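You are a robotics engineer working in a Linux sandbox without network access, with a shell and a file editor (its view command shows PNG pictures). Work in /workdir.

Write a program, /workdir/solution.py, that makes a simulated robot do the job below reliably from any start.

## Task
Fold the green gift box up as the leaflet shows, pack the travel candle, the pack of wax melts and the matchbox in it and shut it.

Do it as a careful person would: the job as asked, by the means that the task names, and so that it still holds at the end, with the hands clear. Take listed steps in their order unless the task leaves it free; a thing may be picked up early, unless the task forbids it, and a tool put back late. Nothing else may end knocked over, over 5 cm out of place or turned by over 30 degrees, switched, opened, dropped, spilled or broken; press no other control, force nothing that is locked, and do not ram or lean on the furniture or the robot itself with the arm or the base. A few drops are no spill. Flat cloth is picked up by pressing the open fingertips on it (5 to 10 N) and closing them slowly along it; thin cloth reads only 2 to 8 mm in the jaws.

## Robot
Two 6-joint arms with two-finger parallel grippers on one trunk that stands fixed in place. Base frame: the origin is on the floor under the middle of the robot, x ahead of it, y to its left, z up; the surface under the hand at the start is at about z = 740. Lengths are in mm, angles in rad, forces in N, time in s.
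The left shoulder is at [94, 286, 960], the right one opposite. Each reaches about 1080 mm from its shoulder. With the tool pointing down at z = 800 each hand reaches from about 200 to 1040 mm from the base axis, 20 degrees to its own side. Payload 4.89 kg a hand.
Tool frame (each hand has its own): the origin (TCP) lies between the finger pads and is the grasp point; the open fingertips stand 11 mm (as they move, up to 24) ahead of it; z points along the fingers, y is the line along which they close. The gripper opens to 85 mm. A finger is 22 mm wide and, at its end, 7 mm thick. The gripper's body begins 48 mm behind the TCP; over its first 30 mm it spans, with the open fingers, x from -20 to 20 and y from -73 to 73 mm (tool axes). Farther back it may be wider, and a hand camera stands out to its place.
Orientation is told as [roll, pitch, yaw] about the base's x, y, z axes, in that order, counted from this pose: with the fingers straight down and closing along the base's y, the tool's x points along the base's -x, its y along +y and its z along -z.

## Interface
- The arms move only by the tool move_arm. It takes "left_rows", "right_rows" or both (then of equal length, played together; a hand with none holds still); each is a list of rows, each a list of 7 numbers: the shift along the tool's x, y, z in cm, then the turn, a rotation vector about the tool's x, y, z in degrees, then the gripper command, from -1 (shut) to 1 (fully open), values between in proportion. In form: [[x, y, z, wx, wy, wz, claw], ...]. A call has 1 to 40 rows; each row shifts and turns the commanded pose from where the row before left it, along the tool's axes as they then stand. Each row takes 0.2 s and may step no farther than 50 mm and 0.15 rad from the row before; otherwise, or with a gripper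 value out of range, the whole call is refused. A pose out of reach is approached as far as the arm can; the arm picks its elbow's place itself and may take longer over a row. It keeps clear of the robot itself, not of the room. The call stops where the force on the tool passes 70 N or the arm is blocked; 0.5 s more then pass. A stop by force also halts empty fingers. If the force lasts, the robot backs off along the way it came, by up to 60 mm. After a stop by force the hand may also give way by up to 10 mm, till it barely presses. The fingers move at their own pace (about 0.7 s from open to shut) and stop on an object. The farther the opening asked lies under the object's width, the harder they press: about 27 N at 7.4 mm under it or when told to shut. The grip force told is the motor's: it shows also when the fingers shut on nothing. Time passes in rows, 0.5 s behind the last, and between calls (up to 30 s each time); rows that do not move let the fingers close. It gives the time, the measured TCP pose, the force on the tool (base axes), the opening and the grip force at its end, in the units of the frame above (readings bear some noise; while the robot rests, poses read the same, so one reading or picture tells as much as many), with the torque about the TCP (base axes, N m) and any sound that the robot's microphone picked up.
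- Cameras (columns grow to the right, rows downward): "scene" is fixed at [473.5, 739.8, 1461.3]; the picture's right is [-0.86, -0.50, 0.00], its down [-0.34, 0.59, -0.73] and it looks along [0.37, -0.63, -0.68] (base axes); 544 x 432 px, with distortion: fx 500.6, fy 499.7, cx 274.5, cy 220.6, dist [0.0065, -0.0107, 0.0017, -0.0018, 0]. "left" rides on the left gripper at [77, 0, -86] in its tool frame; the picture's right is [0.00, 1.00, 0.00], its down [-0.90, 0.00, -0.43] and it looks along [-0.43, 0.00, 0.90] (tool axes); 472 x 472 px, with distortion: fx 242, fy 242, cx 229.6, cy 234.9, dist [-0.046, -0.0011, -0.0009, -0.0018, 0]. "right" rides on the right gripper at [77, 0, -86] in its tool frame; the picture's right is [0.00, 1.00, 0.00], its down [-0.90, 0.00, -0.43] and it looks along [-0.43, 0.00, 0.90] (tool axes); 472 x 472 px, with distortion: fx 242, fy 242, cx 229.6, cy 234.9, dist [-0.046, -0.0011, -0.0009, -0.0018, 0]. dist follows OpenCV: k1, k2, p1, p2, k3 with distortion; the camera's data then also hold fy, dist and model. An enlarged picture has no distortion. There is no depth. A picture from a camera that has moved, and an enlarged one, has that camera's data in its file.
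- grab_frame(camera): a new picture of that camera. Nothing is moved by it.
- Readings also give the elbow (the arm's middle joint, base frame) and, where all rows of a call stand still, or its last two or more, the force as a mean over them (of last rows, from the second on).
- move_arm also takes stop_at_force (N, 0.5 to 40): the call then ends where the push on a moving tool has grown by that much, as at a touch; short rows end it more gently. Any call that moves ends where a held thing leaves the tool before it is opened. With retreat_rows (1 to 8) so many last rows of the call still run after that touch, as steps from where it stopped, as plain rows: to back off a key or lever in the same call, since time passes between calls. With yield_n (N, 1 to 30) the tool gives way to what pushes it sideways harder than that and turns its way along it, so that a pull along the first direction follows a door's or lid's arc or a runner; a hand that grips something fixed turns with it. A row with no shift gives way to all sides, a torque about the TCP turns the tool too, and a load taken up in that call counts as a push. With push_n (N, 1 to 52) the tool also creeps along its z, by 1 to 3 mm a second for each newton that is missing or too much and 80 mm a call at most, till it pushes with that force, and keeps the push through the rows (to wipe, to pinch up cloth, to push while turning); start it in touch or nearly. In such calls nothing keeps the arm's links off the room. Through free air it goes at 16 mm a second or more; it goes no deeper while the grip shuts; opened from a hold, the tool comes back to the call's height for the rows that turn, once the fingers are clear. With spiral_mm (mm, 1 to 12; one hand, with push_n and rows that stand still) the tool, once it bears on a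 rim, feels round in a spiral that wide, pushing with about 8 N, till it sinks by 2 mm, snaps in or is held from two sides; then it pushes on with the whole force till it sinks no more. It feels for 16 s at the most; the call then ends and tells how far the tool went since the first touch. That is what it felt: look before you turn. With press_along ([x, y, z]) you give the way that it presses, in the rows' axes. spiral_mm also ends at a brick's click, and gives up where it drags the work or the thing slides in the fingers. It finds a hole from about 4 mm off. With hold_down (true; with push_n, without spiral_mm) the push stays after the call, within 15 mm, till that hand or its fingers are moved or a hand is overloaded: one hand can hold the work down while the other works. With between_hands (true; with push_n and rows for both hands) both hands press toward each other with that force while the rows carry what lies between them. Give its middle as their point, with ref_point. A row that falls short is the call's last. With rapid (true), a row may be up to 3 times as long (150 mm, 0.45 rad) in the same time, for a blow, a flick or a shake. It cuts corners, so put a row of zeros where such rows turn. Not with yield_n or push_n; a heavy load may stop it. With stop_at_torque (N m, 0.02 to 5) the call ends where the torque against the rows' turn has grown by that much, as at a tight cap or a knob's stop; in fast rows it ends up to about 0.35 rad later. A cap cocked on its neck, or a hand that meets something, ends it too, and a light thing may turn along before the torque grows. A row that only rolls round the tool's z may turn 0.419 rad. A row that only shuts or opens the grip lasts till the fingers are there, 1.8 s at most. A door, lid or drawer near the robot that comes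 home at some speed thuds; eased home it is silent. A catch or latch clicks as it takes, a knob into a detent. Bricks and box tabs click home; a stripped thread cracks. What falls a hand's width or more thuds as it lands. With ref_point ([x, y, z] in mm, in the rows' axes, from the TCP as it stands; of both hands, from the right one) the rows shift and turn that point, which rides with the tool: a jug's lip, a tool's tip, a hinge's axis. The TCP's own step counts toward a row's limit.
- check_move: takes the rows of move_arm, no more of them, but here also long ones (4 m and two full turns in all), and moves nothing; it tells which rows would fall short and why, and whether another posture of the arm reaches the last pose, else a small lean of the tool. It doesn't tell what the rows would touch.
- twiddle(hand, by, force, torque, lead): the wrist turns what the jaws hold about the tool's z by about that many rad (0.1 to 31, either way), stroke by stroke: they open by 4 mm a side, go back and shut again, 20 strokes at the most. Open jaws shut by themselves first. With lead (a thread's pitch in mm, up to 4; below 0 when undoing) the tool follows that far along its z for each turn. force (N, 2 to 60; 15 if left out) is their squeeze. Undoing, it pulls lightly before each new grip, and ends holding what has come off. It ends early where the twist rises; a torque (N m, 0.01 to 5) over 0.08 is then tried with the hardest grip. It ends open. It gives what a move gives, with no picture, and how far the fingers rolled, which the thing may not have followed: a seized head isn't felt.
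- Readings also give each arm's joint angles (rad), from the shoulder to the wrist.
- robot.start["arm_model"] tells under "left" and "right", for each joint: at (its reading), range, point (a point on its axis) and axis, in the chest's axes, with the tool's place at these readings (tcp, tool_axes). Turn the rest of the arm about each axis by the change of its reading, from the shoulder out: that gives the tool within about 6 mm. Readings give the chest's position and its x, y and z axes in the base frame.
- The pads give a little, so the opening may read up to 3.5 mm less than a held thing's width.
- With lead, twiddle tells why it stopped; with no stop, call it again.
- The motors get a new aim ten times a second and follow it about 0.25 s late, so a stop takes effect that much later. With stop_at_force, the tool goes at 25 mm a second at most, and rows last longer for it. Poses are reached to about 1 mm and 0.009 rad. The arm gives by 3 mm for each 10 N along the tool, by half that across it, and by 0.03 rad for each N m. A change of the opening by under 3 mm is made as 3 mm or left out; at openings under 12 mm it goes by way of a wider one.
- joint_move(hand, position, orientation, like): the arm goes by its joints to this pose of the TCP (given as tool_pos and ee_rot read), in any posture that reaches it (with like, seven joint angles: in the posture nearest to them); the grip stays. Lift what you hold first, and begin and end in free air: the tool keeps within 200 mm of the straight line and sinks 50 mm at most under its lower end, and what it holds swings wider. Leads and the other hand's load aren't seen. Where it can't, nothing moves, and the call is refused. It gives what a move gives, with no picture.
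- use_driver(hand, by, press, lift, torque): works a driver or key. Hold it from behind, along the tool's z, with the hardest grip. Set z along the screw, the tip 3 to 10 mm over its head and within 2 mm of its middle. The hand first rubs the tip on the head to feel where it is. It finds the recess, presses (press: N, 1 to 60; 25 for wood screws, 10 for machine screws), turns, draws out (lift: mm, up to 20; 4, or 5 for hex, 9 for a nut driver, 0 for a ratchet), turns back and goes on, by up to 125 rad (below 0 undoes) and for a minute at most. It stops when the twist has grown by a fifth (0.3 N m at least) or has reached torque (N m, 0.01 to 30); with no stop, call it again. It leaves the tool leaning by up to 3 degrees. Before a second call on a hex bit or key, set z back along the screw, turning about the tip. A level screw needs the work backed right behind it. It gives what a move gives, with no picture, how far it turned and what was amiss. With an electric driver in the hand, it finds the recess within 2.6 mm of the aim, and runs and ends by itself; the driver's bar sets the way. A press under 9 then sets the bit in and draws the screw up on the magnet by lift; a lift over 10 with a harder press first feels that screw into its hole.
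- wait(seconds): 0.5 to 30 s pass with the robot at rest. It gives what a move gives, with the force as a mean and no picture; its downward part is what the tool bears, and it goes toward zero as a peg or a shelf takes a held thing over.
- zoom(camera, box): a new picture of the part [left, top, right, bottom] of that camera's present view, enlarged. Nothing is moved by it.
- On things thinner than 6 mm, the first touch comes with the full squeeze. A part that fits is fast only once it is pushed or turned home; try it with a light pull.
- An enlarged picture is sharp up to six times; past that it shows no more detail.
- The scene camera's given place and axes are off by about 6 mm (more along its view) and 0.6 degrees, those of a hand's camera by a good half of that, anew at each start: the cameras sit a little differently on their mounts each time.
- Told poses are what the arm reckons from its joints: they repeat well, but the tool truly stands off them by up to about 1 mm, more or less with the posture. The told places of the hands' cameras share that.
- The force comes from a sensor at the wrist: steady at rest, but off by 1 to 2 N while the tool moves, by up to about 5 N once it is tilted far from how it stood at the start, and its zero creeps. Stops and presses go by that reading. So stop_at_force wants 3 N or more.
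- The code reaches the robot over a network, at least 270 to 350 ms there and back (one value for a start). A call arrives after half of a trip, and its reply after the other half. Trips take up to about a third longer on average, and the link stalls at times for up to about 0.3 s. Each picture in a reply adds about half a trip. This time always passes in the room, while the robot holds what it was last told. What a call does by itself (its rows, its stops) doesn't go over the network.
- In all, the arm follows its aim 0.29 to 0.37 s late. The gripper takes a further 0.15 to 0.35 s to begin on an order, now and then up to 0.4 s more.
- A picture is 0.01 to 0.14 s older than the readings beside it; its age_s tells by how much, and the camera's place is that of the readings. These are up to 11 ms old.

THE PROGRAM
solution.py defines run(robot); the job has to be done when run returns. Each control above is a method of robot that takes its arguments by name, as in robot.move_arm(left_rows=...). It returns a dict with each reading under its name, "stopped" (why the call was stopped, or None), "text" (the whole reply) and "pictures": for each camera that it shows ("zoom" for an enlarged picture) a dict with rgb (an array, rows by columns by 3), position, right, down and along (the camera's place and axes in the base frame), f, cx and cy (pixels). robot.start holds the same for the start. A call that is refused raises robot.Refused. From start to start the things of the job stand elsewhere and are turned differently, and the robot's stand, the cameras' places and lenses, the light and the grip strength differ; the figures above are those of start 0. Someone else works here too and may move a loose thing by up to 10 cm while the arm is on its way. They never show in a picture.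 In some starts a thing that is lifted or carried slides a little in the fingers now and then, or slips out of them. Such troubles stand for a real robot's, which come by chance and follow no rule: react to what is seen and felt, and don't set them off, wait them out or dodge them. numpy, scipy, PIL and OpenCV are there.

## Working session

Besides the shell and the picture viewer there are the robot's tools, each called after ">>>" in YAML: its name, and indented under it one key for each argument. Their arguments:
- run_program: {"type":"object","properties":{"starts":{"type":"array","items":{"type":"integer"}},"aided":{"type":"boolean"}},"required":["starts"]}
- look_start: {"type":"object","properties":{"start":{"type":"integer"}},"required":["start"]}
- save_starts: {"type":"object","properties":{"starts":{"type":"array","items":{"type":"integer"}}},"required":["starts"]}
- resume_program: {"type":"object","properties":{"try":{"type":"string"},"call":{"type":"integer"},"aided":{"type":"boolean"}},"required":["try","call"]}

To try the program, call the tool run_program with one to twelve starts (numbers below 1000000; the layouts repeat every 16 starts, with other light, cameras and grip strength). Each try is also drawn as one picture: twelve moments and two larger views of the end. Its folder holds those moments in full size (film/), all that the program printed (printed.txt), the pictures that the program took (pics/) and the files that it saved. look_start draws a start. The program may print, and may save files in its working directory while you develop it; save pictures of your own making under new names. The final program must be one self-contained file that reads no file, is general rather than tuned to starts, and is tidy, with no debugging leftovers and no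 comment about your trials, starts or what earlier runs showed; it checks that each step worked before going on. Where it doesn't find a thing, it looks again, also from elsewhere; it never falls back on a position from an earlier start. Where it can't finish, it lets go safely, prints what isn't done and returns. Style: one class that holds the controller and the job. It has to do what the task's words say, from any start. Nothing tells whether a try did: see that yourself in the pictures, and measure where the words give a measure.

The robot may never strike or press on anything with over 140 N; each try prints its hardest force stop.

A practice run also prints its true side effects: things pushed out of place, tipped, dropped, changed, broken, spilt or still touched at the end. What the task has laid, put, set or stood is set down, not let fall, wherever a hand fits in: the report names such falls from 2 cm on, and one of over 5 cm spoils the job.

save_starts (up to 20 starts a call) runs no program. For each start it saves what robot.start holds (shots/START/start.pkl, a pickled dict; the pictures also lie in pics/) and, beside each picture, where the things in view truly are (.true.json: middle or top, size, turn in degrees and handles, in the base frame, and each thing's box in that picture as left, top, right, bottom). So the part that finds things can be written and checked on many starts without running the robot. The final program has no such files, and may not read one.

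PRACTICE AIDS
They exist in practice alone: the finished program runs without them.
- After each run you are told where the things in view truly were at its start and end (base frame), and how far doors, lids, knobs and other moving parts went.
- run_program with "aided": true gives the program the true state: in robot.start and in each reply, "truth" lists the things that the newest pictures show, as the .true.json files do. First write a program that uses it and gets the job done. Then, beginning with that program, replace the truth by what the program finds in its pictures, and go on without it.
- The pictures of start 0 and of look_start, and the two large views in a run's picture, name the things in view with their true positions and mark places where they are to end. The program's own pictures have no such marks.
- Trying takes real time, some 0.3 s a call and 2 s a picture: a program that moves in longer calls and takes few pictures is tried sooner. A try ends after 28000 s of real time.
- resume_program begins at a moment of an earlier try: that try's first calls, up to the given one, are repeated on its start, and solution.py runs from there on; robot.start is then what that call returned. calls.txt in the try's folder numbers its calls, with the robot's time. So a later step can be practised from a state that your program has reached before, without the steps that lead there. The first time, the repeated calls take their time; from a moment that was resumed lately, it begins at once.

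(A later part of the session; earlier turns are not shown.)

>>> run_program:
  starts: [200,201,202,203,204,205,206,207,208,209,210,214]
  aided: false

```text
start 200: the program ran to its end; ended at 992 s after 324 calls; force stops 0; side effects: none; picture: runs/049_start200/film.png
truly, at the start (base frame, mm): green gift box middle [754.0, 198.0, 741.0], turned -150.0 degrees; travel candle middle [1022.0, 209.0, 753.0], turned -24.0 degrees; green gift box inside top [756.0, 195.0, 742.0], turned -150.0 degrees; pack of wax melts middle [800.0, -167.0, 749.0], turned -13.0 degrees; matchbox middle [623.0, -9.0, 748.0], turned 17.0 degrees; green gift box right front ear middle [616.0, 213.0, 741.0], turned to -0.0 degrees (shut 90.0, open 0.0); green gift box front wall middle [712.0, 270.0, 741.0], turned to 0.0 degrees (shut 90.0, open 0.0); green gift box right outer wall middle [649.0, 138.0, 741.0], turned to -0.0 degrees (shut 90.0, open 0.0); green gift box right wall top middle [621.0, 121.0, 741.0], turned to 0.0 degrees (shut 90.0, open 0.0); green gift box right inner wall middle [594.0, 105.0, 741.0], turned to 0.0 degrees (shut 90.0, open 0.0); green gift box left front ear middle [809.0, 325.0, 741.0], turned to -0.0 degrees (shut 90.0, open 0.0); green gift box right back ear middle [698.0, 71.0, 741.0], turned to 0.0 degrees (shut 90.0, open 0.0); green gift box back wall middle [796.0, 126.0, 741.0], turned to -0.0 degrees (shut 90.0, open 0.0); green gift box left outer wall middle [858.0, 259.0, 741.0], turned to -0.0 degrees (shut 90.0, open 0.0); green gift box left wall top middle [886.0, 275.0, 741.0], turned to 0.0 degrees (shut 90.0, open 0.0); green gift box right lid wing middle [747.0, 1.0, 741.0], turned to 0.0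 degrees (shut 90.0, open 0.0)
truly, at the end (base frame, mm): green gift box middle [674.0, 121.0, 741.0], turned -105.0 degrees; travel candle middle [675.0, 75.0, 755.0], turned -47.0 degrees; green gift box inside top [678.0, 120.0, 742.0], turned -105.0 degrees; pack of wax melts middle [694.0, 167.0, 751.0], turned -15.0 degrees; matchbox middle [663.0, 132.0, 750.0], turned -15.0 degrees; green gift box right wall top middle [651.0, 35.0, 801.0], turned to 88.8 degrees (shut 90.0, open 0.0); green gift box right lid wing middle [652.0, 42.0, 777.0], turned to 92.1 degrees (shut 90.0, open 0.0); green gift box right outer wall middle [650.0, 33.0, 771.0], turned to 89.6 degrees (shut 90.0, open 0.0); green gift box right inner wall middle [651.0, 37.0, 772.0], turned to 91.5 degrees (shut 90.0, open 0.0); green gift box right front ear middle [622.0, 43.0, 770.0], turned to 89.8 degrees (shut 90.0, open 0.0); green gift box right back ear middle [679.0, 28.0, 769.0], turned to 89.9 degrees (shut 90.0, open 0.0); green gift box lid middle [674.0, 121.0, 799.0], turned to 91.0 degrees (shut 90.0, open 0.0); green gift box left wall top middle [697.0, 206.0, 801.0], turned to 88.5 degrees (shut 90.0, open 0.0); green gift box tuck flap middle [624.0, 134.0, 770.0], turned to 88.6 degrees (shut 90.0, open 0.0); green gift box front wall middle [622.0, 135.0, 771.0], turned to 89.3 degrees (shut 90.0, open 0.0); green gift box back wall middle [725.0, 107.0, 771.0], turned to 91.1 degrees (shut 90.0, open 0.0)
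truly, parts that move: green gift box right front ear turns from 90 (shut) to 0 (open) degrees: -0 at the start, -3.9 to 155.8 on the way, 89.8 at the end; green gift box front wall turns from 90 (shut) to 0 (open) degrees: 0 at the start, -17.2 to 141.1 on the way, 89.3 at the end; green gift box right outer wall turns from 90 (shut) to 0 (open) degrees: -0 at the start, -0.2 to 90.4 on the way, 89.6 at the end; green gift box right wall top turns from 90 (shut) to 0 (open) degrees: 0 at the start, 0 to 102.4 on the way, 88.8 at the end; green gift box right inner wall turns from 90 (shut) to 0 (open) degrees: 0 at the start, 0 to 103.4 on the way, 91.5 at the end; green gift box left front ear turns from 90 (shut) to 0 (open) degrees: -0 at the start, -3.9 to 156.5 on the way, 89.5 at the end; green gift box right back ear turns from 90 (shut) to 0 (open) degrees: 0 at the start, -0.5 to 162.1 on the way, 89.9 at the end; green gift box back wall turns from 90 (shut) to 0 (open) degrees: -0 at the start, -0 to 137.9 on the way, 91.1 at the end
The box is folded, packed and shut.

start 201: the program ran to its end; ended at 1022 s after 359 calls; force stops 0; side effects: none; picture: runs/049_start201/film.png
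truly, at the start (base frame, mm): green gift box middle [833.0, 138.0, 741.0], turned 55.0 degrees; travel candle middle [919.0, 521.0, 753.0], turned 122.0 degrees; green gift box inside top [830.0, 140.0, 742.0], turned 55.0 degrees; pack of wax melts middle [837.0, -109.0, 749.0], turned 22.0 degrees; matchbox middle [932.0, -132.0, 748.0], turned 69.0 degrees; green gift box tuck flap middle [632.0, 278.0, 741.0], turned to -0.0 degrees (shut 90.0, open 0.0); green gift box right lid wing middle [756.0, 320.0, 741.0], turned to 0.0 degrees (shut 90.0, open 0.0); green gift box lid middle [697.0, 233.0, 741.0], turned to -0.0 degrees (shut 90.0, open 0.0); green gift box back wall middle [764.0, 186.0, 741.0], turned to -0.0 degrees (shut 90.0, open 0.0); green gift box right back ear middle [830.0, 277.0, 741.0], turned to 0.0 degrees (shut 90.0, open 0.0); green gift box left lid wing middle [636.0, 148.0, 741.0], turned to 0.0 degrees (shut 90.0, open 0.0); green gift box left inner wall middle [727.0, -14.0, 741.0], turned to 0.0 degrees (shut 90.0, open 0.0); green gift box left back ear middle [702.0, 93.0, 741.0], turned to 0.0 degrees (shut 90.0, open 0.0); green gift box right outer wall middle [902.0, 237.0, 741.0], turned to -0.0 degrees (shut 90.0, open 0.0); green gift box left wall top middle [745.0, 12.0, 741.0], turned to 0.0 degrees (shut 90.0, open 0.0); green gift box right wall top middle [921.0, 264.0, 741.0], turned to 0.0 degrees (shut 90.0, open 0.0)
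truly, at the end (base frame, mm): green gift box middle [739.0, 141.0, 741.0], turned -90.0 degrees; travel candle middle [753.0, 97.0, 755.0], turned 85.0 degrees; green gift box inside top [743.0, 141.0, 742.0], turned -90.0 degrees; pack of wax melts middle [747.0, 194.0, 751.0], turned -7.0 degrees; matchbox middle [725.0, 148.0, 750.0], turned 1.0 degrees; green gift box right wall top middle [739.0, 52.0, 801.0], turned to 88.8 degrees (shut 90.0, open 0.0); green gift box right lid wing middle [739.0, 59.0, 777.0], turned to 91.9 degrees (shut 90.0, open 0.0); green gift box right outer wall middle [740.0, 50.0, 771.0], turned to 89.6 degrees (shut 90.0, open 0.0); green gift box right inner wall middle [739.0, 54.0, 772.0], turned to 91.5 degrees (shut 90.0, open 0.0); green gift box right front ear middle [709.0, 52.0, 770.0], turned to 89.8 degrees (shut 90.0, open 0.0); green gift box right back ear middle [769.0, 53.0, 769.0], turned to 89.9 degrees (shut 90.0, open 0.0); green gift box left wall top middle [738.0, 230.0, 801.0], turned to 88.8 degrees (shut 90.0, open 0.0); green gift box lid middle [739.0, 141.0, 799.0], turned to 91.0 degrees (shut 90.0, open 0.0); green gift box left back ear middle [768.0, 230.0, 769.0], turned to 89.5 degrees (shut 90.0, open 0.0); green gift box left outer wall middle [738.0, 232.0, 771.0], turned to 89.6 degrees (shut 90.0, open 0.0); green gift box left lid wing middle [738.0, 223.0, 777.0], turned to 91.6 degrees (shut 90.0, open 0.0)
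truly, parts that move: green gift box tuck flap turns from 90 (shut) to 0 (open) degrees: -0 at the start, -0.2 to 114.7 on the way, 88.6 at the end; green gift box right lid wing turns from 90 (shut) to 0 (open) degrees: 0 at the start, 0 to 154.9 on the way, 91.9 at the end; green gift box lid turns from 90 (shut) to 0 (open) degrees: -0 at the start, -27 to 91 on the way, 91 at the end; green gift box back wall turns from 90 (shut) to 0 (open) degrees: -0 at the start, -0.8 to 138.3 on the way, 91.1 at the end; green gift box right back ear turns from 90 (shut) to 0 (open) degrees: 0 at the start, 0 to 164 on the way, 89.9 at the end; green gift box left lid wing turns from 90 (shut) to 0 (open) degrees: 0 at the start, -0.6 to 154.9 on the way, 91.6 at the end; green gift box left inner wall turns from 90 (shut) to 0 (open) degrees: 0 at the start, 0 to 97.6 on the way, 91.3 at the end; green gift box left back ear turns from 90 (shut) to 0 (open) degrees: 0 at the start, -1.1 to 162.8 on the way, 89.5 at the end
The box is folded, packed and shut.

start 202: the program ran to its end; ended at 914 s after 321 calls; force stops 0; side effects: none; picture: runs/049_start202/film.png
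truly, at the start (base frame, mm): green gift box middle [728.0, 94.0, 741.0], turned -67.0 degrees; travel candle middle [904.0, 563.0, 753.0], turned 62.0 degrees; green gift box inside top [732.0, 96.0, 742.0], turned -67.0 degrees; pack of wax melts middle [756.0, -161.0, 749.0], turned 41.0 degrees; matchbox middle [641.0, -277.0, 748.0], turned 120.0 degrees; green gift box right front ear middle [697.0, -41.0, 741.0], turned to -0.0 degrees (shut 90.0, open 0.0); green gift box left front ear middle [609.0, 166.0, 741.0], turned to -0.0 degrees (shut 90.0, open 0.0); green gift box left inner wall middle [656.0, 265.0, 741.0], turned to 0.0 degrees (shut 90.0, open 0.0); green gift box right inner wall middle [800.0, -76.0, 741.0], turned to 0.0 degrees (shut 90.0, open 0.0); green gift box left wall top middle [669.0, 236.0, 741.0], turned to 0.0 degrees (shut 90.0, open 0.0); green gift box right wall top middle [788.0, -47.0, 741.0], turned to 0.0 degrees (shut 90.0, open 0.0); green gift box left outer wall middle [681.0, 206.0, 741.0], turned to -0.0 degrees (shut 90.0, open 0.0); green gift box right outer wall middle [776.0, -17.0, 741.0], turned to -0.0 degrees (shut 90.0, open 0.0); green gift box front wall middle [652.0, 62.0, 741.0], turned to 0.0 degrees (shut 90.0, open 0.0); green gift box left back ear middle [760.0, 229.0, 741.0], turned to 0.0 degrees (shut 90.0, open 0.0); green gift box right back ear middle [847.0, 23.0, 741.0], turned to 0.0 degrees (shut 90.0, open 0.0)
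truly, at the end (base frame, mm): green gift box middle [689.0, 86.0, 741.0], turned -91.0 degrees; green gift box inside top [693.0, 86.0, 742.0], turned -91.0 degrees; pack of wax melts middle [696.0, 137.0, 751.0], turned 2.0 degrees; matchbox middle [683.0, 94.0, 750.0], turned 179.0 degrees; green gift box right wall top middle [688.0, -3.0, 801.0], turned to 89.2 degrees (shut 90.0, open 0.0); green gift box right lid wing middle [688.0, 4.0, 777.0], turned to 91.4 degrees (shut 90.0, open 0.0); green gift box right outer wall middle [688.0, -5.0, 771.0], turned to 89.6 degrees (shut 90.0, open 0.0); green gift box right inner wall middle [688.0, -1.0, 772.0], turned to 91.2 degrees (shut 90.0, open 0.0); green gift box right front ear middle [658.0, -3.0, 770.0], turned to 89.9 degrees (shut 90.0, open 0.0); green gift box right back ear middle [718.0, -3.0, 769.0], turned to 90.0 degrees (shut 90.0, open 0.0); green gift box lid middle [689.0, 86.0, 799.0], turned to 91.0 degrees (shut 90.0, open 0.0); green gift box left wall top middle [690.0, 174.0, 801.0], turned to 89.2 degrees (shut 90.0, open 0.0); green gift box tuck flap middle [637.0, 86.0, 770.0], turned to 88.6 degrees (shut 90.0, open 0.0); green gift box front wall middle [635.0, 86.0, 771.0], turned to 89.3 degrees (shut 90.0, open 0.0); green gift box left back ear middle [720.0, 174.0, 769.0], turned to 89.5 degrees (shut 90.0, open 0.0); green gift box left outer wall middle [690.0, 177.0, 771.0], turned to 89.6 degrees (shut 90.0, open 0.0)
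truly, parts that move: green gift box right front ear turns from 90 (shut) to 0 (open) degrees: -0 at the start, -4.2 to 155.2 on the way, 89.9 at the end; green gift box left front ear turns from 90 (shut) to 0 (open) degrees: -0 at the start, -4.2 to 154.6 on the way, 89.5 at the end; green gift box left inner wall turns from 90 (shut) to 0 (open) degrees: 0 at the start, 0 to 95.3 on the way, 90.9 at the end; green gift box right inner wall turns from 90 (shut) to 0 (open) degrees: 0 at the start, 0 to 105.6 on the way, 91.2 at the end; green gift box left wall top turns from 90 (shut) to 0 (open) degrees: 0 at the start, 0 to 100.2 on the way, 89.2 at the end; green gift box right wall top turns from 90 (shut) to 0 (open) degrees: 0 at the start, 0 to 102.3 on the way, 89.2 at the end; green gift box left outer wall turns from 90 (shut) to 0 (open) degrees: -0 at the start, -1.3 to 90.5 on the way, 89.6 at the end; green gift box right outer wall turns from 90 (shut) to 0 (open) degrees: -0 at the start, -0.5 to 90.5 on the way, 89.6 at the end
The box is folded, packed and shut.

start 203: the program ran to its end; ended at 937 s after 325 calls; force stops 0; side effects: none; picture: runs/049_start203/film.png
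truly, at the start (base frame, mm): green gift box middle [748.0, 208.0, 741.0], turned -73.0 degrees; travel candle middle [841.0, 484.0, 753.0], turned 104.0 degrees; green gift box inside top [751.0, 209.0, 742.0], turned -73.0 degrees; pack of wax melts middle [722.0, -182.0, 749.0], turned -71.0 degrees; matchbox middle [910.0, -59.0, 748.0], turned -24.0 degrees; green gift box left front ear middle [636.0, 290.0, 741.0], turned to -0.0 degrees (shut 90.0, open 0.0); green gift box left wall top middle [702.0, 354.0, 741.0], turned to 0.0 degrees (shut 90.0, open 0.0); green gift box left inner wall middle [692.0, 384.0, 741.0], turned to 0.0 degrees (shut 90.0, open 0.0); green gift box left outer wall middle [711.0, 323.0, 741.0], turned to -0.0 degrees (shut 90.0, open 0.0); green gift box front wall middle [668.0, 183.0, 741.0], turned to 0.0 degrees (shut 90.0, open 0.0); green gift box left back ear middle [792.0, 339.0, 741.0], turned to 0.0 degrees (shut 90.0, open 0.0); green gift box back wall middle [827.0, 233.0, 741.0], turned to -0.0 degrees (shut 90.0, open 0.0); green gift box right front ear middle [703.0, 76.0, 741.0], turned to -0.0 degrees (shut 90.0, open 0.0); green gift box left lid wing middle [875.0, 358.0, 741.0], turned to 0.0 degrees (shut 90.0, open 0.0); green gift box right outer wall middle [784.0, 92.0, 741.0], turned to -0.0 degrees (shut 90.0, open 0.0); green gift box lid middle [906.0, 258.0, 741.0], turned to -0.0 degrees (shut 90.0, open 0.0)
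truly, at the end (base frame, mm): green gift box middle [696.0, 211.0, 741.0], turned -90.0 degrees; travel candle middle [711.0, 167.0, 755.0], turned 97.0 degrees; green gift box inside top [700.0, 211.0, 742.0], turned -90.0 degrees; matchbox middle [683.0, 219.0, 750.0], turned 0.0 degrees; green gift box right wall top middle [696.0, 122.0, 801.0], turned to 89.3 degrees (shut 90.0, open 0.0); green gift box right lid wing middle [695.0, 128.0, 777.0], turned to 89.7 degrees (shut 90.0, open 0.0); green gift box right outer wall middle [696.0, 120.0, 771.0], turned to 89.6 degrees (shut 90.0, open 0.0); green gift box right inner wall middle [696.0, 124.0, 772.0], turned to 91.0 degrees (shut 90.0, open 0.0); green gift box right front ear middle [665.0, 122.0, 770.0], turned to 89.9 degrees (shut 90.0, open 0.0); green gift box lid middle [696.0, 211.0, 799.0], turned to 91.1 degrees (shut 90.0, open 0.0); green gift box left wall top middle [695.0, 299.0, 801.0], turned to 88.7 degrees (shut 90.0, open 0.0); green gift box tuck flap middle [644.0, 211.0, 770.0], turned to 88.5 degrees (shut 90.0, open 0.0); green gift box front wall middle [642.0, 211.0, 771.0], turned to 89.3 degrees (shut 90.0, open 0.0); green gift box left lid wing middle [695.0, 293.0, 777.0], turned to 90.8 degrees (shut 90.0, open 0.0); green gift box left outer wall middle [695.0, 302.0, 771.0], turned to 89.6 degrees (shut 90.0, open 0.0); green gift box left back ear middle [725.0, 299.0, 769.0], turned to 89.5 degrees (shut 90.0, open 0.0)
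truly, parts that move: green gift box left front ear turns from 90 (shut) to 0 (open) degrees: -0 at the start, -4.4 to 155.2 on the way, 89.5 at the end; green gift box left wall top turns from 90 (shut) to 0 (open) degrees: 0 at the start, 0 to 101.5 on the way, 88.7 at the end; green gift box left inner wall turns from 90 (shut) to 0 (open) degrees: 0 at the start, 0 to 101.6 on the way, 91.4 at the end; green gift box left outer wall turns from 90 (shut) to 0 (open) degrees: -0 at the start, -1.4 to 90.5 on the way, 89.6 at the end; green gift box front wall turns from 90 (shut) to 0 (open) degrees: 0 at the start, -16.2 to 141.6 on the way, 89.3 at the end; green gift box left back ear turns from 90 (shut) to 0 (open) degrees: 0 at the start, 0 to 161.9 on the way, 89.5 at the end; green gift box back wall turns from 90 (shut) to 0 (open) degrees: -0 at the start, -0.5 to 138.1 on the way, 91.1 at the end; green gift box right front ear turns from 90 (shut) to 0 (open) degrees: -0 at the start, -4.4 to 155.9 on the way, 89.9 at the end
The box is folded, packed and shut.

start 204: the program ran to its end; ended at 903 s after 304 calls; force stops 0; side effects: none; picture: runs/049_start204/film.png
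truly, at the start (base frame, mm): green gift box middle [721.0, 20.0, 741.0], turned -88.0 degrees; travel candle middle [937.0, 387.0, 753.0], turned 25.0 degrees; green gift box inside top [725.0, 21.0, 742.0], turned -88.0 degrees; pack of wax melts middle [914.0, -263.0, 749.0], turned -16.0 degrees; matchbox middle [844.0, -174.0, 748.0], turned 133.0 degrees; green gift box left inner wall middle [715.0, 205.0, 741.0], turned to 0.0 degrees (shut 90.0, open 0.0); green gift box left wall top middle [716.0, 174.0, 741.0], turned to 0.0 degrees (shut 90.0, open 0.0); green gift box left outer wall middle [717.0, 141.0, 741.0], turned to -0.0 degrees (shut 90.0, open 0.0); green gift box left front ear middle [635.0, 130.0, 741.0], turned to -0.0 degrees (shut 90.0, open 0.0); green gift box right front ear middle [643.0, -94.0, 741.0], turned to -0.0 degrees (shut 90.0, open 0.0); green gift box left back ear middle [799.0, 135.0, 741.0], turned to 0.0 degrees (shut 90.0, open 0.0); green gift box right inner wall middle [727.0, -165.0, 741.0], turned to 0.0 degrees (shut 90.0, open 0.0); green gift box right wall top middle [726.0, -133.0, 741.0], turned to 0.0 degrees (shut 90.0, open 0.0); green gift box right outer wall middle [725.0, -100.0, 741.0], turned to -0.0 degrees (shut 90.0, open 0.0); green gift box front wall middle [638.0, 18.0, 741.0], turned to 0.0 degrees (shut 90.0, open 0.0); green gift box left lid wing middle [884.0, 131.0, 741.0], turned to 0.0 degrees (shut 90.0, open 0.0)
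truly, at the end (base frame, mm): green gift box middle [693.0, 53.0, 741.0], turned -90.0 degrees; travel candle middle [707.0, 7.0, 755.0], turned 21.0 degrees; green gift box inside top [697.0, 53.0, 742.0], turned -90.0 degrees; pack of wax melts middle [697.0, 104.0, 751.0], turned 2.0 degrees; matchbox middle [697.0, 61.0, 750.0], turned -180.0 degrees; green gift box right wall top middle [694.0, -36.0, 801.0], turned to 89.0 degrees (shut 90.0, open 0.0); green gift box right lid wing middle [693.0, -29.0, 777.0], turned to 90.4 degrees (shut 90.0, open 0.0); green gift box right outer wall middle [694.0, -38.0, 771.0], turned to 89.6 degrees (shut 90.0, open 0.0); green gift box right inner wall middle [694.0, -33.0, 772.0], turned to 91.4 degrees (shut 90.0, open 0.0); green gift box right front ear middle [663.0, -36.0, 770.0], turned to 89.6 degrees (shut 90.0, open 0.0); green gift box right back ear middle [723.0, -35.0, 769.0], turned to 89.6 degrees (shut 90.0, open 0.0); green gift box left wall top middle [692.0, 142.0, 801.0], turned to 89.3 degrees (shut 90.0, open 0.0); green gift box lid middle [693.0, 53.0, 799.0], turned to 91.1 degrees (shut 90.0, open 0.0); green gift box tuck flap middle [641.0, 53.0, 770.0], turned to 88.5 degrees (shut 90.0, open 0.0); green gift box front wall middle [639.0, 53.0, 771.0], turned to 89.3 degrees (shut 90.0, open 0.0); green gift box left lid wing middle [692.0, 136.0, 777.0], turned to 90.5 degrees (shut 90.0, open 0.0)
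truly, parts that move: green gift box left inner wall turns from 90 (shut) to 0 (open) degrees: 0 at the start, 0 to 105.8 on the way, 90.9 at the end; green gift box left wall top turns from 90 (shut) to 0 (open) degrees: 0 at the start, 0 to 101.6 on the way, 89.3 at the end; green gift box left outer wall turns from 90 (shut) to 0 (open) degrees: -0 at the start, -0.7 to 90.6 on the way, 89.6 at the end; green gift box left front ear turns from 90 (shut) to 0 (open) degrees: -0 at the start, -4.5 to 155.2 on the way, 89.5 at the end; green gift box right front ear turns from 90 (shut) to 0 (open) degrees: -0 at the start, -4.5 to 155.6 on the way, 89.6 at the end; green gift box left back ear turns from 90 (shut) to 0 (open) degrees: 0 at the start, 0 to 161.2 on the way, 89.5 at the end; green gift box right inner wall turns from 90 (shut) to 0 (open) degrees: 0 at the start, 0 to 106.4 on the way, 91.4 at the end; green gift box right wall top turns from 90 (shut) to 0 (open) degrees: 0 at the start, 0 to 102.2 on the way, 89 at the end
The box is folded, packed and shut.

start 205: the program ran to its end; ended at 969 s after 347 calls; force stops 0; side effects: none; picture: runs/049_start205/film.png
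truly, at the start (base frame, mm): green gift box middle [639.0, -489.0, 741.0], turned -83.0 degrees; travel candle middle [901.0, -233.0, 753.0], turned 76.0 degrees; green gift box inside top [643.0, -489.0, 742.0], turned -83.0 degrees; pack of wax melts middle [407.0, -792.0, 749.0], turned -95.0 degrees; matchbox middle [459.0, -533.0, 748.0], turned 36.0 degrees; green gift box left inner wall middle [617.0, -306.0, 741.0], turned to 0.0 degrees (shut 90.0, open 0.0); green gift box left wall top middle [621.0, -337.0, 741.0], turned to 0.0 degrees (shut 90.0, open 0.0); green gift box left outer wall middle [625.0, -369.0, 741.0], turned to -0.0 degrees (shut 90.0, open 0.0); green gift box left front ear middle [544.0, -388.0, 741.0], turned to -0.0 degrees (shut 90.0, open 0.0)
truly, at the end (base frame, mm): green gift box middle [594.0, -367.0, 741.0], turned -100.0 degrees; travel candle middle [599.0, -412.0, 755.0], turned 53.0 degrees; green gift box inside top [598.0, -368.0, 742.0], turned -100.0 degrees; matchbox middle [582.0, -358.0, 750.0], turned 170.0 degrees; green gift box left wall top middle [610.0, -280.0, 801.0], turned to 88.7 degrees (shut 90.0, open 0.0); green gift box left lid wing middle [609.0, -287.0, 777.0], turned to 92.1 degrees (shut 90.0, open 0.0); green gift box left outer wall middle [611.0, -278.0, 771.0], turned to 89.6 degrees (shut 90.0, open 0.0); green gift box left inner wall middle [610.0, -282.0, 772.0], turned to 91.6 degrees (shut 90.0, open 0.0); green gift box left front ear middle [580.0, -275.0, 770.0], turned to 89.7 degrees (shut 90.0, open 0.0); green gift box left back ear middle [639.0, -286.0, 769.0], turned to 89.8 degrees (shut 90.0, open 0.0); green gift box lid middle [594.0, -367.0, 799.0], turned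 to 91.1 degrees (shut 90.0, open 0.0); green gift box right wall top middle [578.0, -455.0, 801.0], turned to 89.7 degrees (shut 90.0, open 0.0); green gift box tuck flap middle [543.0, -358.0, 770.0], turned to 88.5 degrees (shut 90.0, open 0.0); green gift box front wall middle [541.0, -358.0, 771.0], turned to 89.3 degrees (shut 90.0, open 0.0); green gift box back wall middle [646.0, -377.0, 771.0], turned to 91.1 degrees (shut 90.0, open 0.0); green gift box right lid wing middle [579.0, -447.0, 777.0], turned to 92.8 degrees (shut 90.0, open 0.0)
truly, parts that move: green gift box left inner wall turns from 90 (shut) to 0 (open) degrees: 0 at the start, 0 to 106 on the way, 91.6 at the end; green gift box left wall top turns from 90 (shut) to 0 (open) degrees: 0 at the start, 0 to 94 on the way, 88.7 at the end; green gift box left outer wall turns from 90 (shut) to 0 (open) degrees: -0 at the start, -0 to 91 on the way, 89.6 at the end; green gift box left front ear turns from 90 (shut) to 0 (open) degrees: -0 at the start, -3.8 to 155.7 on the way, 89.7 at the end; green gift box left back ear turns from 90 (shut) to 0 (open) degrees: 0 at the start, 0 to 165.6 on the way, 89.8 at the end; green gift box left lid wing turns from 90 (shut) to 0 (open) degrees: 0 at the start, 0 to 155.8 on the way, 92.1 at the end; green gift box front wall turns from 90 (shut) to 0 (open) degrees: 0 at the start, -16.3 to 141 on the way, 89.3 at the end; green gift box back wall turns from 90 (shut) to 0 (open) degrees: -0 at the start, -0.2 to 139 on the way, 91.1 at the end
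The box is folded, packed and shut.

start 206: the program ran to its end; ended at 969 s after 337 calls; force stops 0; side effects: none; picture: runs/049_start206/film.png
truly, at the start (base frame, mm): green gift box middle [760.0, -353.0, 741.0], turned -86.0 degrees; travel candle middle [986.0, -86.0, 753.0], turned -27.0 degrees; green gift box inside top [764.0, -353.0, 742.0], turned -86.0 degrees; pack of wax melts middle [638.0, -646.0, 749.0], turned -127.0 degrees; matchbox middle [565.0, -361.0, 748.0], turned 120.0 degrees; green gift box left inner wall middle [747.0, -168.0, 741.0], turned to 0.0 degrees (shut 90.0, open 0.0); green gift box right front ear middle [686.0, -470.0, 741.0], turned to -0.0 degrees (shut 90.0, open 0.0); green gift box left wall top middle [749.0, -200.0, 741.0], turned to 0.0 degrees (shut 90.0, open 0.0); green gift box left outer wall middle [751.0, -232.0, 741.0], turned to -0.0 degrees (shut 90.0, open 0.0); green gift box left front ear middle [670.0, -247.0, 741.0], turned to -0.0 degrees (shut 90.0, open 0.0); green gift box right inner wall middle [773.0, -538.0, 741.0], turned to 0.0 degrees (shut 90.0, open 0.0); green gift box right wall top middle [770.0, -506.0, 741.0], turned to 0.0 degrees (shut 90.0, open 0.0); green gift box front wall middle [677.0, -359.0, 741.0], turned to 0.0 degrees (shut 90.0, open 0.0); green gift box right outer wall middle [768.0, -474.0, 741.0], turned to -0.0 degrees (shut 90.0, open 0.0); green gift box left back ear middle [833.0, -236.0, 741.0], turned to 0.0 degrees (shut 90.0, open 0.0); green gift box right back ear middle [849.0, -459.0, 741.0], turned to 0.0 degrees (shut 90.0, open 0.0)
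truly, at the end (base frame, mm): green gift box middle [574.0, -392.0, 741.0], turned -100.0 degrees; travel candle middle [580.0, -437.0, 755.0], turned -40.0 degrees; green gift box left wall top middle [588.0, -304.0, 801.0], turned to 88.3 degrees (shut 90.0, open 0.0); green gift box left lid wing middle [587.0, -311.0, 777.0], turned to 91.1 degrees (shut 90.0, open 0.0); green gift box left outer wall middle [589.0, -302.0, 771.0], turned to 89.6 degrees (shut 90.0, open 0.0); green gift box left inner wall middle [588.0, -307.0, 772.0], turned to 92.0 degrees (shut 90.0, open 0.0); green gift box left front ear middle [558.0, -300.0, 770.0], turned to 89.7 degrees (shut 90.0, open 0.0); green gift box left back ear middle [617.0, -310.0, 769.0], turned to 89.8 degrees (shut 90.0, open 0.0); green gift box lid middle [574.0, -392.0, 799.0], turned to 91.0 degrees (shut 90.0, open 0.0); green gift box right wall top middle [559.0, -480.0, 801.0], turned to 88.7 degrees (shut 90.0, open 0.0); green gift box tuck flap middle [522.0, -383.0, 770.0], turned to 88.6 degrees (shut 90.0, open 0.0); green gift box front wall middle [520.0, -383.0, 771.0], turned to 89.3 degrees (shut 90.0, open 0.0); green gift box back wall middle [626.0, -401.0, 771.0], turned to 91.1 degrees (shut 90.0, open 0.0); green gift box right lid wing middle [560.0, -473.0, 777.0], turned to 90.4 degrees (shut 90.0, open 0.0); green gift box right outer wall middle [559.0, -482.0, 771.0], turned to 89.6 degrees (shut 90.0, open 0.0); green gift box right inner wall middle [559.0, -477.0, 772.0], turned to 91.4 degrees (shut 90.0, open 0.0)
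truly, parts that move: green gift box left inner wall turns from 90 (shut) to 0 (open) degrees: 0 at the start, 0 to 105.9 on the way, 92 at the end; green gift box right front ear turns from 90 (shut) to 0 (open) degrees: -0 at the start, -4.4 to 154.7 on the way, 89.5 at the end; green gift box left wall top turns from 90 (shut) to 0 (open) degrees: 0 at the start, 0 to 98.9 on the way, 88.3 at the end; green gift box left outer wall turns from 90 (shut) to 0 (open) degrees: -0 at the start, -0 to 90.6 on the way, 89.6 at the end; green gift box left front ear turns from 90 (shut) to 0 (open) degrees: -0 at the start, -4.4 to 155.7 on the way, 89.7 at the end; green gift box right inner wall turns from 90 (shut) to 0 (open) degrees: 0 at the start, 0 to 104.8 on the way, 91.4 at the end; green gift box right wall top turns from 90 (shut) to 0 (open) degrees: 0 at the start, 0 to 102.8 on the way, 88.7 at the end; green gift box front wall turns from 90 (shut) to 0 (open) degrees: 0 at the start, -16.5 to 141.6 on the way, 89.3 at the end
The box is folded, packed and shut.

start 207: the program ran to its end; ended at 981 s after 346 calls; force stops 0; side effects: none; picture: runs/049_start207/film.png
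truly, at the start (base frame, mm): green gift box middle [755.0, 193.0, 741.0], turned -33.0 degrees; travel candle middle [685.0, 551.0, 753.0], turned 175.0 degrees; green gift box inside top [758.0, 196.0, 742.0], turned -33.0 degrees; pack of wax melts middle [877.0, -54.0, 749.0], turned -110.0 degrees; matchbox middle [779.0, -209.0, 748.0], turned -56.0 degrees; green gift box left back ear middle [706.0, 322.0, 741.0], turned to 0.0 degrees (shut 90.0, open 0.0); green gift box left inner wall middle [600.0, 293.0, 741.0], turned to -0.0 degrees (shut 90.0, open 0.0); green gift box left lid wing middle [757.0, 390.0, 741.0], turned to 0.0 degrees (shut 90.0, open 0.0); green gift box left wall top middle [626.0, 276.0, 741.0], turned to -0.0 degrees (shut 90.0, open 0.0); green gift box left outer wall middle [654.0, 258.0, 741.0], turned to -0.0 degrees (shut 90.0, open 0.0); green gift box left front ear middle [617.0, 184.0, 741.0], turned to -0.0 degrees (shut 90.0, open 0.0); green gift box back wall middle [801.0, 263.0, 741.0], turned to -0.0 degrees (shut 90.0, open 0.0); green gift box lid middle [845.0, 332.0, 741.0], turned to -0.0 degrees (shut 90.0, open 0.0); green gift box tuck flap middle [888.0, 399.0, 741.0], turned to -0.0 degrees (shut 90.0, open 0.0); green gift box front wall middle [711.0, 123.0, 741.0], turned to 0.0 degrees (shut 90.0, open 0.0); green gift box right front ear middle [805.0, 64.0, 741.0], turned to -0.0 degrees (shut 90.0, open 0.0)
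truly, at the end (base frame, mm): green gift box middle [691.0, 185.0, 741.0], turned -90.0 degrees; travel candle middle [704.0, 140.0, 755.0], turned 139.0 degrees; green gift box inside top [695.0, 185.0, 742.0], turned -90.0 degrees; pack of wax melts middle [698.0, 237.0, 751.0], turned -2.0 degrees; green gift box right wall top middle [691.0, 96.0, 801.0], turned to 87.1 degrees (shut 90.0, open 0.0); green gift box right lid wing middle [691.0, 103.0, 777.0], turned to 91.9 degrees (shut 90.0, open 0.0); green gift box right outer wall middle [691.0, 94.0, 771.0], turned to 89.6 degrees (shut 90.0, open 0.0); green gift box right inner wall middle [691.0, 99.0, 772.0], turned to 93.2 degrees (shut 90.0, open 0.0); green gift box right front ear middle [661.0, 96.0, 770.0], turned to 89.8 degrees (shut 90.0, open 0.0); green gift box lid middle [691.0, 185.0, 799.0], turned to 91.0 degrees (shut 90.0, open 0.0); green gift box left wall top middle [690.0, 274.0, 801.0], turned to 89.3 degrees (shut 90.0, open 0.0); green gift box tuck flap middle [639.0, 185.0, 770.0], turned to 88.6 degrees (shut 90.0, open 0.0); green gift box front wall middle [637.0, 185.0, 771.0], turned to 89.3 degrees (shut 90.0, open 0.0); green gift box left lid wing middle [690.0, 267.0, 777.0], turned to 90.8 degrees (shut 90.0, open 0.0); green gift box left outer wall middle [690.0, 276.0, 771.0], turned to 89.6 degrees (shut 90.0, open 0.0); green gift box left back ear middle [720.0, 274.0, 769.0], turned to 89.5 degrees (shut 90.0, open 0.0)
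truly, parts that move: green gift box left back ear turns from 90 (shut) to 0 (open) degrees: 0 at the start, 0 to 162 on the way, 89.5 at the end; green gift box left inner wall turns from 90 (shut) to 0 (open) degrees: -0 at the start, -0 to 94.1 on the way, 90.7 at the end; green gift box left lid wing turns from 90 (shut) to 0 (open) degrees: 0 at the start, 0 to 154.1 on the way, 90.8 at the end; green gift box left wall top turns from 90 (shut) to 0 (open) degrees: -0 at the start, -0 to 103.3 on the way, 89.3 at the end; green gift box left outer wall turns from 90 (shut) to 0 (open) degrees: -0 at the start, -0.9 to 90.4 on the way, 89.6 at the end; green gift box left front ear turns from 90 (shut) to 0 (open) degrees: -0 at the start, -3.5 to 155.3 on the way, 89.5 at the end; green gift box back wall turns from 90 (shut) to 0 (open) degrees: -0 at the start, -0.5 to 138 on the way, 91.1 at the end; green gift box lid turns from 90 (shut) to 0 (open) degrees: -0 at the start, -18.7 to 91 on the way, 91 at the end
The box is folded, packed and shut.

start 208: the program ran to its end; ended at 877 s after 312 calls; force stops 0; side effects: none; picture: runs/049_start208/film.png
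truly, at the start (base frame, mm): green gift box middle [723.0, 197.0, 741.0], turned -80.0 degrees; travel candle middle [932.0, 410.0, 753.0], turned -36.0 degrees; green gift box inside top [727.0, 198.0, 742.0], turned -80.0 degrees; pack of wax melts middle [807.0, -87.0, 749.0], turned -152.0 degrees; matchbox middle [899.0, -40.0, 748.0], turned -161.0 degrees; green gift box left inner wall middle [692.0, 380.0, 741.0], turned to 0.0 degrees (shut 90.0, open 0.0); green gift box left wall top middle [697.0, 348.0, 741.0], turned to 0.0 degrees (shut 90.0, open 0.0); green gift box left outer wall middle [703.0, 316.0, 741.0], turned to -0.0 degrees (shut 90.0, open 0.0); green gift box left front ear middle [623.0, 294.0, 741.0], turned to -0.0 degrees (shut 90.0, open 0.0); green gift box left back ear middle [785.0, 321.0, 741.0], turned to 0.0 degrees (shut 90.0, open 0.0); green gift box right front ear middle [661.0, 73.0, 741.0], turned to -0.0 degrees (shut 90.0, open 0.0); green gift box right inner wall middle [754.0, 15.0, 741.0], turned to 0.0 degrees (shut 90.0, open 0.0); green gift box left lid wing middle [870.0, 329.0, 741.0], turned to 0.0 degrees (shut 90.0, open 0.0); green gift box front wall middle [641.0, 183.0, 741.0], turned to 0.0 degrees (shut 90.0, open 0.0); green gift box right wall top middle [749.0, 46.0, 741.0], turned to 0.0 degrees (shut 90.0, open 0.0)
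truly, at the end (base frame, mm): green gift box middle [690.0, 196.0, 741.0], turned -90.0 degrees; travel candle middle [703.0, 151.0, 755.0], turned -39.0 degrees; green gift box inside top [694.0, 196.0, 742.0], turned -90.0 degrees; pack of wax melts middle [697.0, 247.0, 751.0], turned -180.0 degrees; matchbox middle [676.0, 204.0, 750.0], turned 179.0 degrees; green gift box right wall top middle [690.0, 107.0, 801.0], turned to 89.1 degrees (shut 90.0, open 0.0); green gift box right lid wing middle [689.0, 113.0, 777.0], turned to 89.9 degrees (shut 90.0, open 0.0); green gift box right outer wall middle [690.0, 105.0, 771.0], turned to 89.6 degrees (shut 90.0, open 0.0); green gift box right inner wall middle [690.0, 110.0, 772.0], turned to 91.2 degrees (shut 90.0, open 0.0); green gift box right front ear middle [659.0, 107.0, 770.0], turned to 89.6 degrees (shut 90.0, open 0.0); green gift box right back ear middle [719.0, 107.0, 769.0], turned to 89.7 degrees (shut 90.0, open 0.0); green gift box lid middle [690.0, 196.0, 799.0], turned to 91.1 degrees (shut 90.0, open 0.0); green gift box left wall top middle [690.0, 285.0, 801.0], turned to 88.9 degrees (shut 90.0, open 0.0); green gift box tuck flap middle [638.0, 196.0, 770.0], turned to 88.5 degrees (shut 90.0, open 0.0); green gift box front wall middle [636.0, 196.0, 771.0], turned to 89.3 degrees (shut 90.0, open 0.0); green gift box left outer wall middle [690.0, 287.0, 771.0], turned to 89.6 degrees (shut 90.0, open 0.0)
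truly, parts that move: green gift box left inner wall turns from 90 (shut) to 0 (open) degrees: 0 at the start, 0 to 106.4 on the way, 91.3 at the end; green gift box left wall top turns from 90 (shut) to 0 (open) degrees: 0 at the start, 0 to 97.9 on the way, 88.9 at the end; green gift box left outer wall turns from 90 (shut) to 0 (open) degrees: -0 at the start, -1.3 to 90.6 on the way, 89.6 at the end; green gift box left front ear turns from 90 (shut) to 0 (open) degrees: -0 at the start, -4.6 to 155.5 on the way, 89.5 at the end; green gift box left back ear turns from 90 (shut) to 0 (open) degrees: 0 at the start, 0 to 162.6 on the way, 89.5 at the end; green gift box right front ear turns from 90 (shut) to 0 (open) degrees: -0 at the start, -4.6 to 154.9 on the way, 89.6 at the end; green gift box right inner wall turns from 90 (shut) to 0 (open) degrees: 0 at the start, 0 to 106.4 on the way, 91.2 at the end; green gift box left lid wing turns from 90 (shut) to 0 (open) degrees: 0 at the start, 0 to 155 on the way, 91.9 at the end
The box is folded, packed and shut.

start 209: the program ran to its end; ended at 929 s after 333 calls; force stops 0; side effects: none; picture: runs/049_start209/film.png
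truly, at the start (base frame, mm): green gift box middle [770.0, 216.0, 741.0], turned -126.0 degrees; travel candle middle [971.0, 507.0, 753.0], turned -139.0 degrees; green gift box inside top [773.0, 214.0, 742.0], turned -126.0 degrees; pack of wax melts middle [872.0, 20.0, 751.0], turned 9.0 degrees; matchbox middle [940.0, -135.0, 748.0], turned -56.0 degrees; green gift box right inner wall middle [661.0, 67.0, 741.0], turned to -0.0 degrees (shut 90.0, open 0.0); green gift box right wall top middle [680.0, 92.0, 741.0], turned to -0.0 degrees (shut 90.0, open 0.0); green gift box left front ear middle [770.0, 355.0, 741.0], turned to -0.0 degrees (shut 90.0, open 0.0); green gift box right outer wall middle [699.0, 119.0, 741.0], turned to 0.0 degrees (shut 90.0, open 0.0); green gift box front wall middle [703.0, 265.0, 741.0], turned to 0.0 degrees (shut 90.0, open 0.0); green gift box right back ear middle [770.0, 78.0, 741.0], turned to 0.0 degrees (shut 90.0, open 0.0); green gift box right front ear middle [638.0, 174.0, 741.0], turned to 0.0 degrees (shut 90.0, open 0.0); green gift box right lid wing middle [843.0, 33.0, 741.0], turned to -0.0 degrees (shut 90.0, open 0.0); green gift box left outer wall middle [841.0, 314.0, 741.0], turned to -0.0 degrees (shut 90.0, open 0.0); green gift box left wall top middle [860.0, 340.0, 741.0], turned to -0.0 degrees (shut 90.0, open 0.0); green gift box left inner wall middle [879.0, 366.0, 741.0], turned to -0.0 degrees (shut 90.0, open 0.0)
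truly, at the end (base frame, mm): green gift box middle [697.0, 204.0, 741.0], turned -90.0 degrees; travel candle middle [714.0, 160.0, 755.0], turned -139.0 degrees; green gift box inside top [701.0, 204.0, 742.0], turned -90.0 degrees; pack of wax melts middle [704.0, 255.0, 751.0], turned -3.0 degrees; matchbox middle [684.0, 212.0, 750.0], turned 1.0 degrees; green gift box right wall top middle [697.0, 115.0, 801.0], turned to 88.7 degrees (shut 90.0, open 0.0); green gift box right lid wing middle [697.0, 122.0, 777.0], turned to 90.7 degrees (shut 90.0, open 0.0); green gift box right outer wall middle [697.0, 113.0, 771.0], turned to 89.6 degrees (shut 90.0, open 0.0); green gift box right inner wall middle [697.0, 118.0, 772.0], turned to 91.6 degrees (shut 90.0, open 0.0); green gift box right front ear middle [667.0, 115.0, 770.0], turned to 89.8 degrees (shut 90.0, open 0.0); green gift box right back ear middle [727.0, 116.0, 769.0], turned to 89.9 degrees (shut 90.0, open 0.0); green gift box lid middle [697.0, 204.0, 799.0], turned to 91.0 degrees (shut 90.0, open 0.0); green gift box left wall top middle [697.0, 293.0, 801.0], turned to 88.8 degrees (shut 90.0, open 0.0); green gift box tuck flap middle [645.0, 204.0, 770.0], turned to 88.6 degrees (shut 90.0, open 0.0); green gift box front wall middle [643.0, 204.0, 771.0], turned to 89.3 degrees (shut 90.0, open 0.0); green gift box back wall middle [750.0, 204.0, 771.0], turned to 91.1 degrees (shut 90.0, open 0.0)
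truly, parts that move: green gift box right inner wall turns from 90 (shut) to 0 (open) degrees: -0 at the start, -0 to 104.1 on the way, 91.6 at the end; green gift box right wall top turns from 90 (shut) to 0 (open) degrees: -0 at the start, -0 to 102.6 on the way, 88.7 at the end; green gift box left front ear turns from 90 (shut) to 0 (open) degrees: -0 at the start, -3.6 to 156.9 on the way, 89.5 at the end; green gift box right outer wall turns from 90 (shut) to 0 (open) degrees: 0 at the start, 0 to 90.5 on the way, 89.6 at the end; green gift box front wall turns from 90 (shut) to 0 (open) degrees: 0 at the start, -16.8 to 140.9 on the way, 89.3 at the end; green gift box right back ear turns from 90 (shut) to 0 (open) degrees: 0 at the start, -0.3 to 164.2 on the way, 89.9 at the end; green gift box right front ear turns from 90 (shut) to 0 (open) degrees: 0 at the start, -3.6 to 157 on the way, 89.8 at the end; green gift box right lid wing turns from 90 (shut) to 0 (open) degrees: -0 at the start, -0.5 to 154 on the way, 90.7 at the end
The box is folded, packed and shut.

start 210: the program ran to its end; ended at 896 s after 310 calls; force stops 0; side effects: none; picture: runs/049_start210/film.png
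truly, at the start (base frame, mm): green gift box middle [767.0, 232.0, 741.0], turned -102.0 degrees; travel candle middle [928.0, 431.0, 753.0], turned 119.0 degrees; green gift box inside top [771.0, 231.0, 742.0], turned -102.0 degrees; pack of wax melts middle [805.0, -198.0, 749.0], turned -20.0 degrees; matchbox middle [907.0, -194.0, 748.0], turned 156.0 degrees; green gift box left front ear middle [711.0, 358.0, 741.0], turned to -0.0 degrees (shut 90.0, open 0.0); green gift box left wall top middle [799.0, 382.0, 741.0], turned to 0.0 degrees (shut 90.0, open 0.0); green gift box left inner wall middle [806.0, 413.0, 741.0], turned to 0.0 degrees (shut 90.0, open 0.0); green gift box left outer wall middle [792.0, 350.0, 741.0], turned to -0.0 degrees (shut 90.0, open 0.0); green gift box front wall middle [686.0, 249.0, 741.0], turned to 0.0 degrees (shut 90.0, open 0.0); green gift box right inner wall middle [729.0, 51.0, 741.0], turned to 0.0 degrees (shut 90.0, open 0.0); green gift box left back ear middle [871.0, 324.0, 741.0], turned to 0.0 degrees (shut 90.0, open 0.0); green gift box right wall top middle [736.0, 82.0, 741.0], turned to 0.0 degrees (shut 90.0, open 0.0); green gift box right front ear middle [664.0, 139.0, 741.0], turned to -0.0 degrees (shut 90.0, open 0.0); green gift box right outer wall middle [742.0, 113.0, 741.0], turned to -0.0 degrees (shut 90.0, open 0.0); green gift box back wall middle [849.0, 215.0, 741.0], turned to -0.0 degrees (shut 90.0, open 0.0)
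truly, at the end (base frame, mm): green gift box middle [740.0, 135.0, 741.0], turned -90.0 degrees; travel candle middle [755.0, 90.0, 755.0], turned 80.0 degrees; green gift box inside top [744.0, 135.0, 742.0], turned -90.0 degrees; green gift box right wall top middle [740.0, 46.0, 801.0], turned to 88.6 degrees (shut 90.0, open 0.0); green gift box right lid wing middle [740.0, 53.0, 777.0], turned to 92.0 degrees (shut 90.0, open 0.0); green gift box right outer wall middle [740.0, 44.0, 771.0], turned to 89.6 degrees (shut 90.0, open 0.0); green gift box right inner wall middle [740.0, 48.0, 772.0], turned to 91.7 degrees (shut 90.0, open 0.0); green gift box right front ear middle [710.0, 46.0, 770.0], turned to 89.6 degrees (shut 90.0, open 0.0); green gift box right back ear middle [770.0, 46.0, 769.0], turned to 89.8 degrees (shut 90.0, open 0.0); green gift box left wall top middle [739.0, 223.0, 801.0], turned to 88.9 degrees (shut 90.0, open 0.0); green gift box lid middle [740.0, 135.0, 799.0], turned to 91.1 degrees (shut 90.0, open 0.0); green gift box left back ear middle [769.0, 223.0, 769.0], turned to 89.5 degrees (shut 90.0, open 0.0); green gift box left outer wall middle [739.0, 226.0, 771.0], turned to 89.6 degrees (shut 90.0, open 0.0); green gift box left lid wing middle [739.0, 216.0, 777.0], turned to 91.8 degrees (shut 90.0, open 0.0); green gift box left inner wall middle [739.0, 221.0, 772.0], turned to 91.2 degrees (shut 90.0, open 0.0); green gift box tuck flap middle [688.0, 134.0, 770.0], turned to 88.5 degrees (shut 90.0, open 0.0)
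truly, parts that move: green gift box left front ear turns from 90 (shut) to 0 (open) degrees: -0 at the start, -4 to 157.4 on the way, 89.5 at the end; green gift box left wall top turns from 90 (shut) to 0 (open) degrees: 0 at the start, 0 to 102.5 on the way, 88.9 at the end; green gift box left inner wall turns from 90 (shut) to 0 (open) degrees: 0 at the start, 0 to 104.7 on the way, 91.2 at the end; green gift box left outer wall turns from 90 (shut) to 0 (open) degrees: -0 at the start, -0 to 90.5 on the way, 89.6 at the end; green gift box front wall turns from 90 (shut) to 0 (open) degrees: 0 at the start, -17.4 to 141.2 on the way, 89.4 at the end; green gift box right inner wall turns from 90 (shut) to 0 (open) degrees: 0 at the start, 0 to 104.6 on the way, 91.7 at the end; green gift box left back ear turns from 90 (shut) to 0 (open) degrees: 0 at the start, -0.1 to 162.7 on the way, 89.5 at the end; green gift box right wall top turns from 90 (shut) to 0 (open) degrees: 0 at the start, 0 to 100.9 on the way, 88.6 at the end
The box is folded, packed and shut.

start 214: the program ran to its end; ended at 940 s after 319 calls; force stops 0; side effects: none; picture: runs/049_start214/film.png
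truly, at the start (base frame, mm): green gift box middle [744.0, 217.0, 741.0], turned -105.0 degrees; travel candle middle [986.0, 442.0, 753.0], turned -69.0 degrees; green gift box inside top [748.0, 216.0, 742.0], turned -105.0 degrees; pack of wax melts middle [1007.0, -22.0, 749.0], turned 54.0 degrees; matchbox middle [962.0, -208.0, 748.0], turned 145.0 degrees; green gift box left front ear middle [693.0, 346.0, 741.0], turned to -0.0 degrees (shut 90.0, open 0.0); green gift box front wall middle [664.0, 238.0, 741.0], turned to 0.0 degrees (shut 90.0, open 0.0); green gift box right inner wall middle [698.0, 38.0, 741.0], turned to 0.0 degrees (shut 90.0, open 0.0); green gift box left outer wall middle [775.0, 334.0, 741.0], turned to -0.0 degrees (shut 90.0, open 0.0); green gift box left wall top middle [783.0, 365.0, 741.0], turned to 0.0 degrees (shut 90.0, open 0.0); green gift box right wall top middle [706.0, 69.0, 741.0], turned to 0.0 degrees (shut 90.0, open 0.0); green gift box left inner wall middle [791.0, 396.0, 741.0], turned to 0.0 degrees (shut 90.0, open 0.0); green gift box right front ear middle [637.0, 129.0, 741.0], turned to -0.0 degrees (shut 90.0, open 0.0); green gift box right outer wall middle [714.0, 100.0, 741.0], turned to -0.0 degrees (shut 90.0, open 0.0); green gift box right back ear middle [795.0, 88.0, 741.0], turned to 0.0 degrees (shut 90.0, open 0.0); green gift box left back ear middle [852.0, 305.0, 741.0], turned to 0.0 degrees (shut 90.0, open 0.0)
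truly, at the end (base frame, mm): green gift box middle [746.0, 127.0, 741.0], turned -90.0 degrees; travel candle middle [760.0, 83.0, 755.0], turned -102.0 degrees; green gift box inside top [750.0, 127.0, 742.0], turned -90.0 degrees; matchbox middle [732.0, 134.0, 750.0], turned 179.0 degrees; green gift box right wall top middle [746.0, 38.0, 801.0], turned to 88.6 degrees (shut 90.0, open 0.0); green gift box right lid wing middle [745.0, 45.0, 777.0], turned to 91.4 degrees (shut 90.0, open 0.0); green gift box right outer wall middle [746.0, 36.0, 771.0], turned to 89.6 degrees (shut 90.0, open 0.0); green gift box right inner wall middle [746.0, 41.0, 772.0], turned to 91.7 degrees (shut 90.0, open 0.0); green gift box right front ear middle [715.0, 38.0, 770.0], turned to 89.7 degrees (shut 90.0, open 0.0); green gift box right back ear middle [775.0, 38.0, 769.0], turned to 89.8 degrees (shut 90.0, open 0.0); green gift box left wall top middle [746.0, 216.0, 801.0], turned to 88.9 degrees (shut 90.0, open 0.0); green gift box lid middle [746.0, 127.0, 799.0], turned to 91.1 degrees (shut 90.0, open 0.0); green gift box left back ear middle [775.0, 216.0, 769.0], turned to 89.5 degrees (shut 90.0, open 0.0); green gift box left outer wall middle [746.0, 218.0, 771.0], turned to 89.6 degrees (shut 90.0, open 0.0); green gift box left lid wing middle [745.0, 209.0, 777.0], turned to 90.4 degrees (shut 90.0, open 0.0); green gift box left inner wall middle [746.0, 213.0, 772.0], turned to 91.2 degrees (shut 90.0, open 0.0)
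truly, parts that move: green gift box left front ear turns from 90 (shut) to 0 (open) degrees: -0 at the start, -3.8 to 156.2 on the way, 89.5 at the end; green gift box front wall turns from 90 (shut) to 0 (open) degrees: 0 at the start, -15.6 to 141 on the way, 89.3 at the end; green gift box right inner wall turns from 90 (shut) to 0 (open) degrees: 0 at the start, 0 to 105.5 on the way, 91.7 at the end; green gift box left outer wall turns from 90 (shut) to 0 (open) degrees: -0 at the start, -0.4 to 90.3 on the way, 89.6 at the end; green gift box left wall top turns from 90 (shut) to 0 (open) degrees: 0 at the start, 0 to 101.8 on the way, 88.9 at the end; green gift box right wall top turns from 90 (shut) to 0 (open) degrees: 0 at the start, 0 to 99.3 on the way, 88.6 at the end; green gift box left inner wall turns from 90 (shut) to 0 (open) degrees: 0 at the start, 0 to 99.3 on the way, 91.2 at the end; green gift box right front ear turns from 90 (shut) to 0 (open) degrees: -0 at the start, -3.8 to 155.3 on the way, 89.7 at the end
The box is folded, packed and shut.
```

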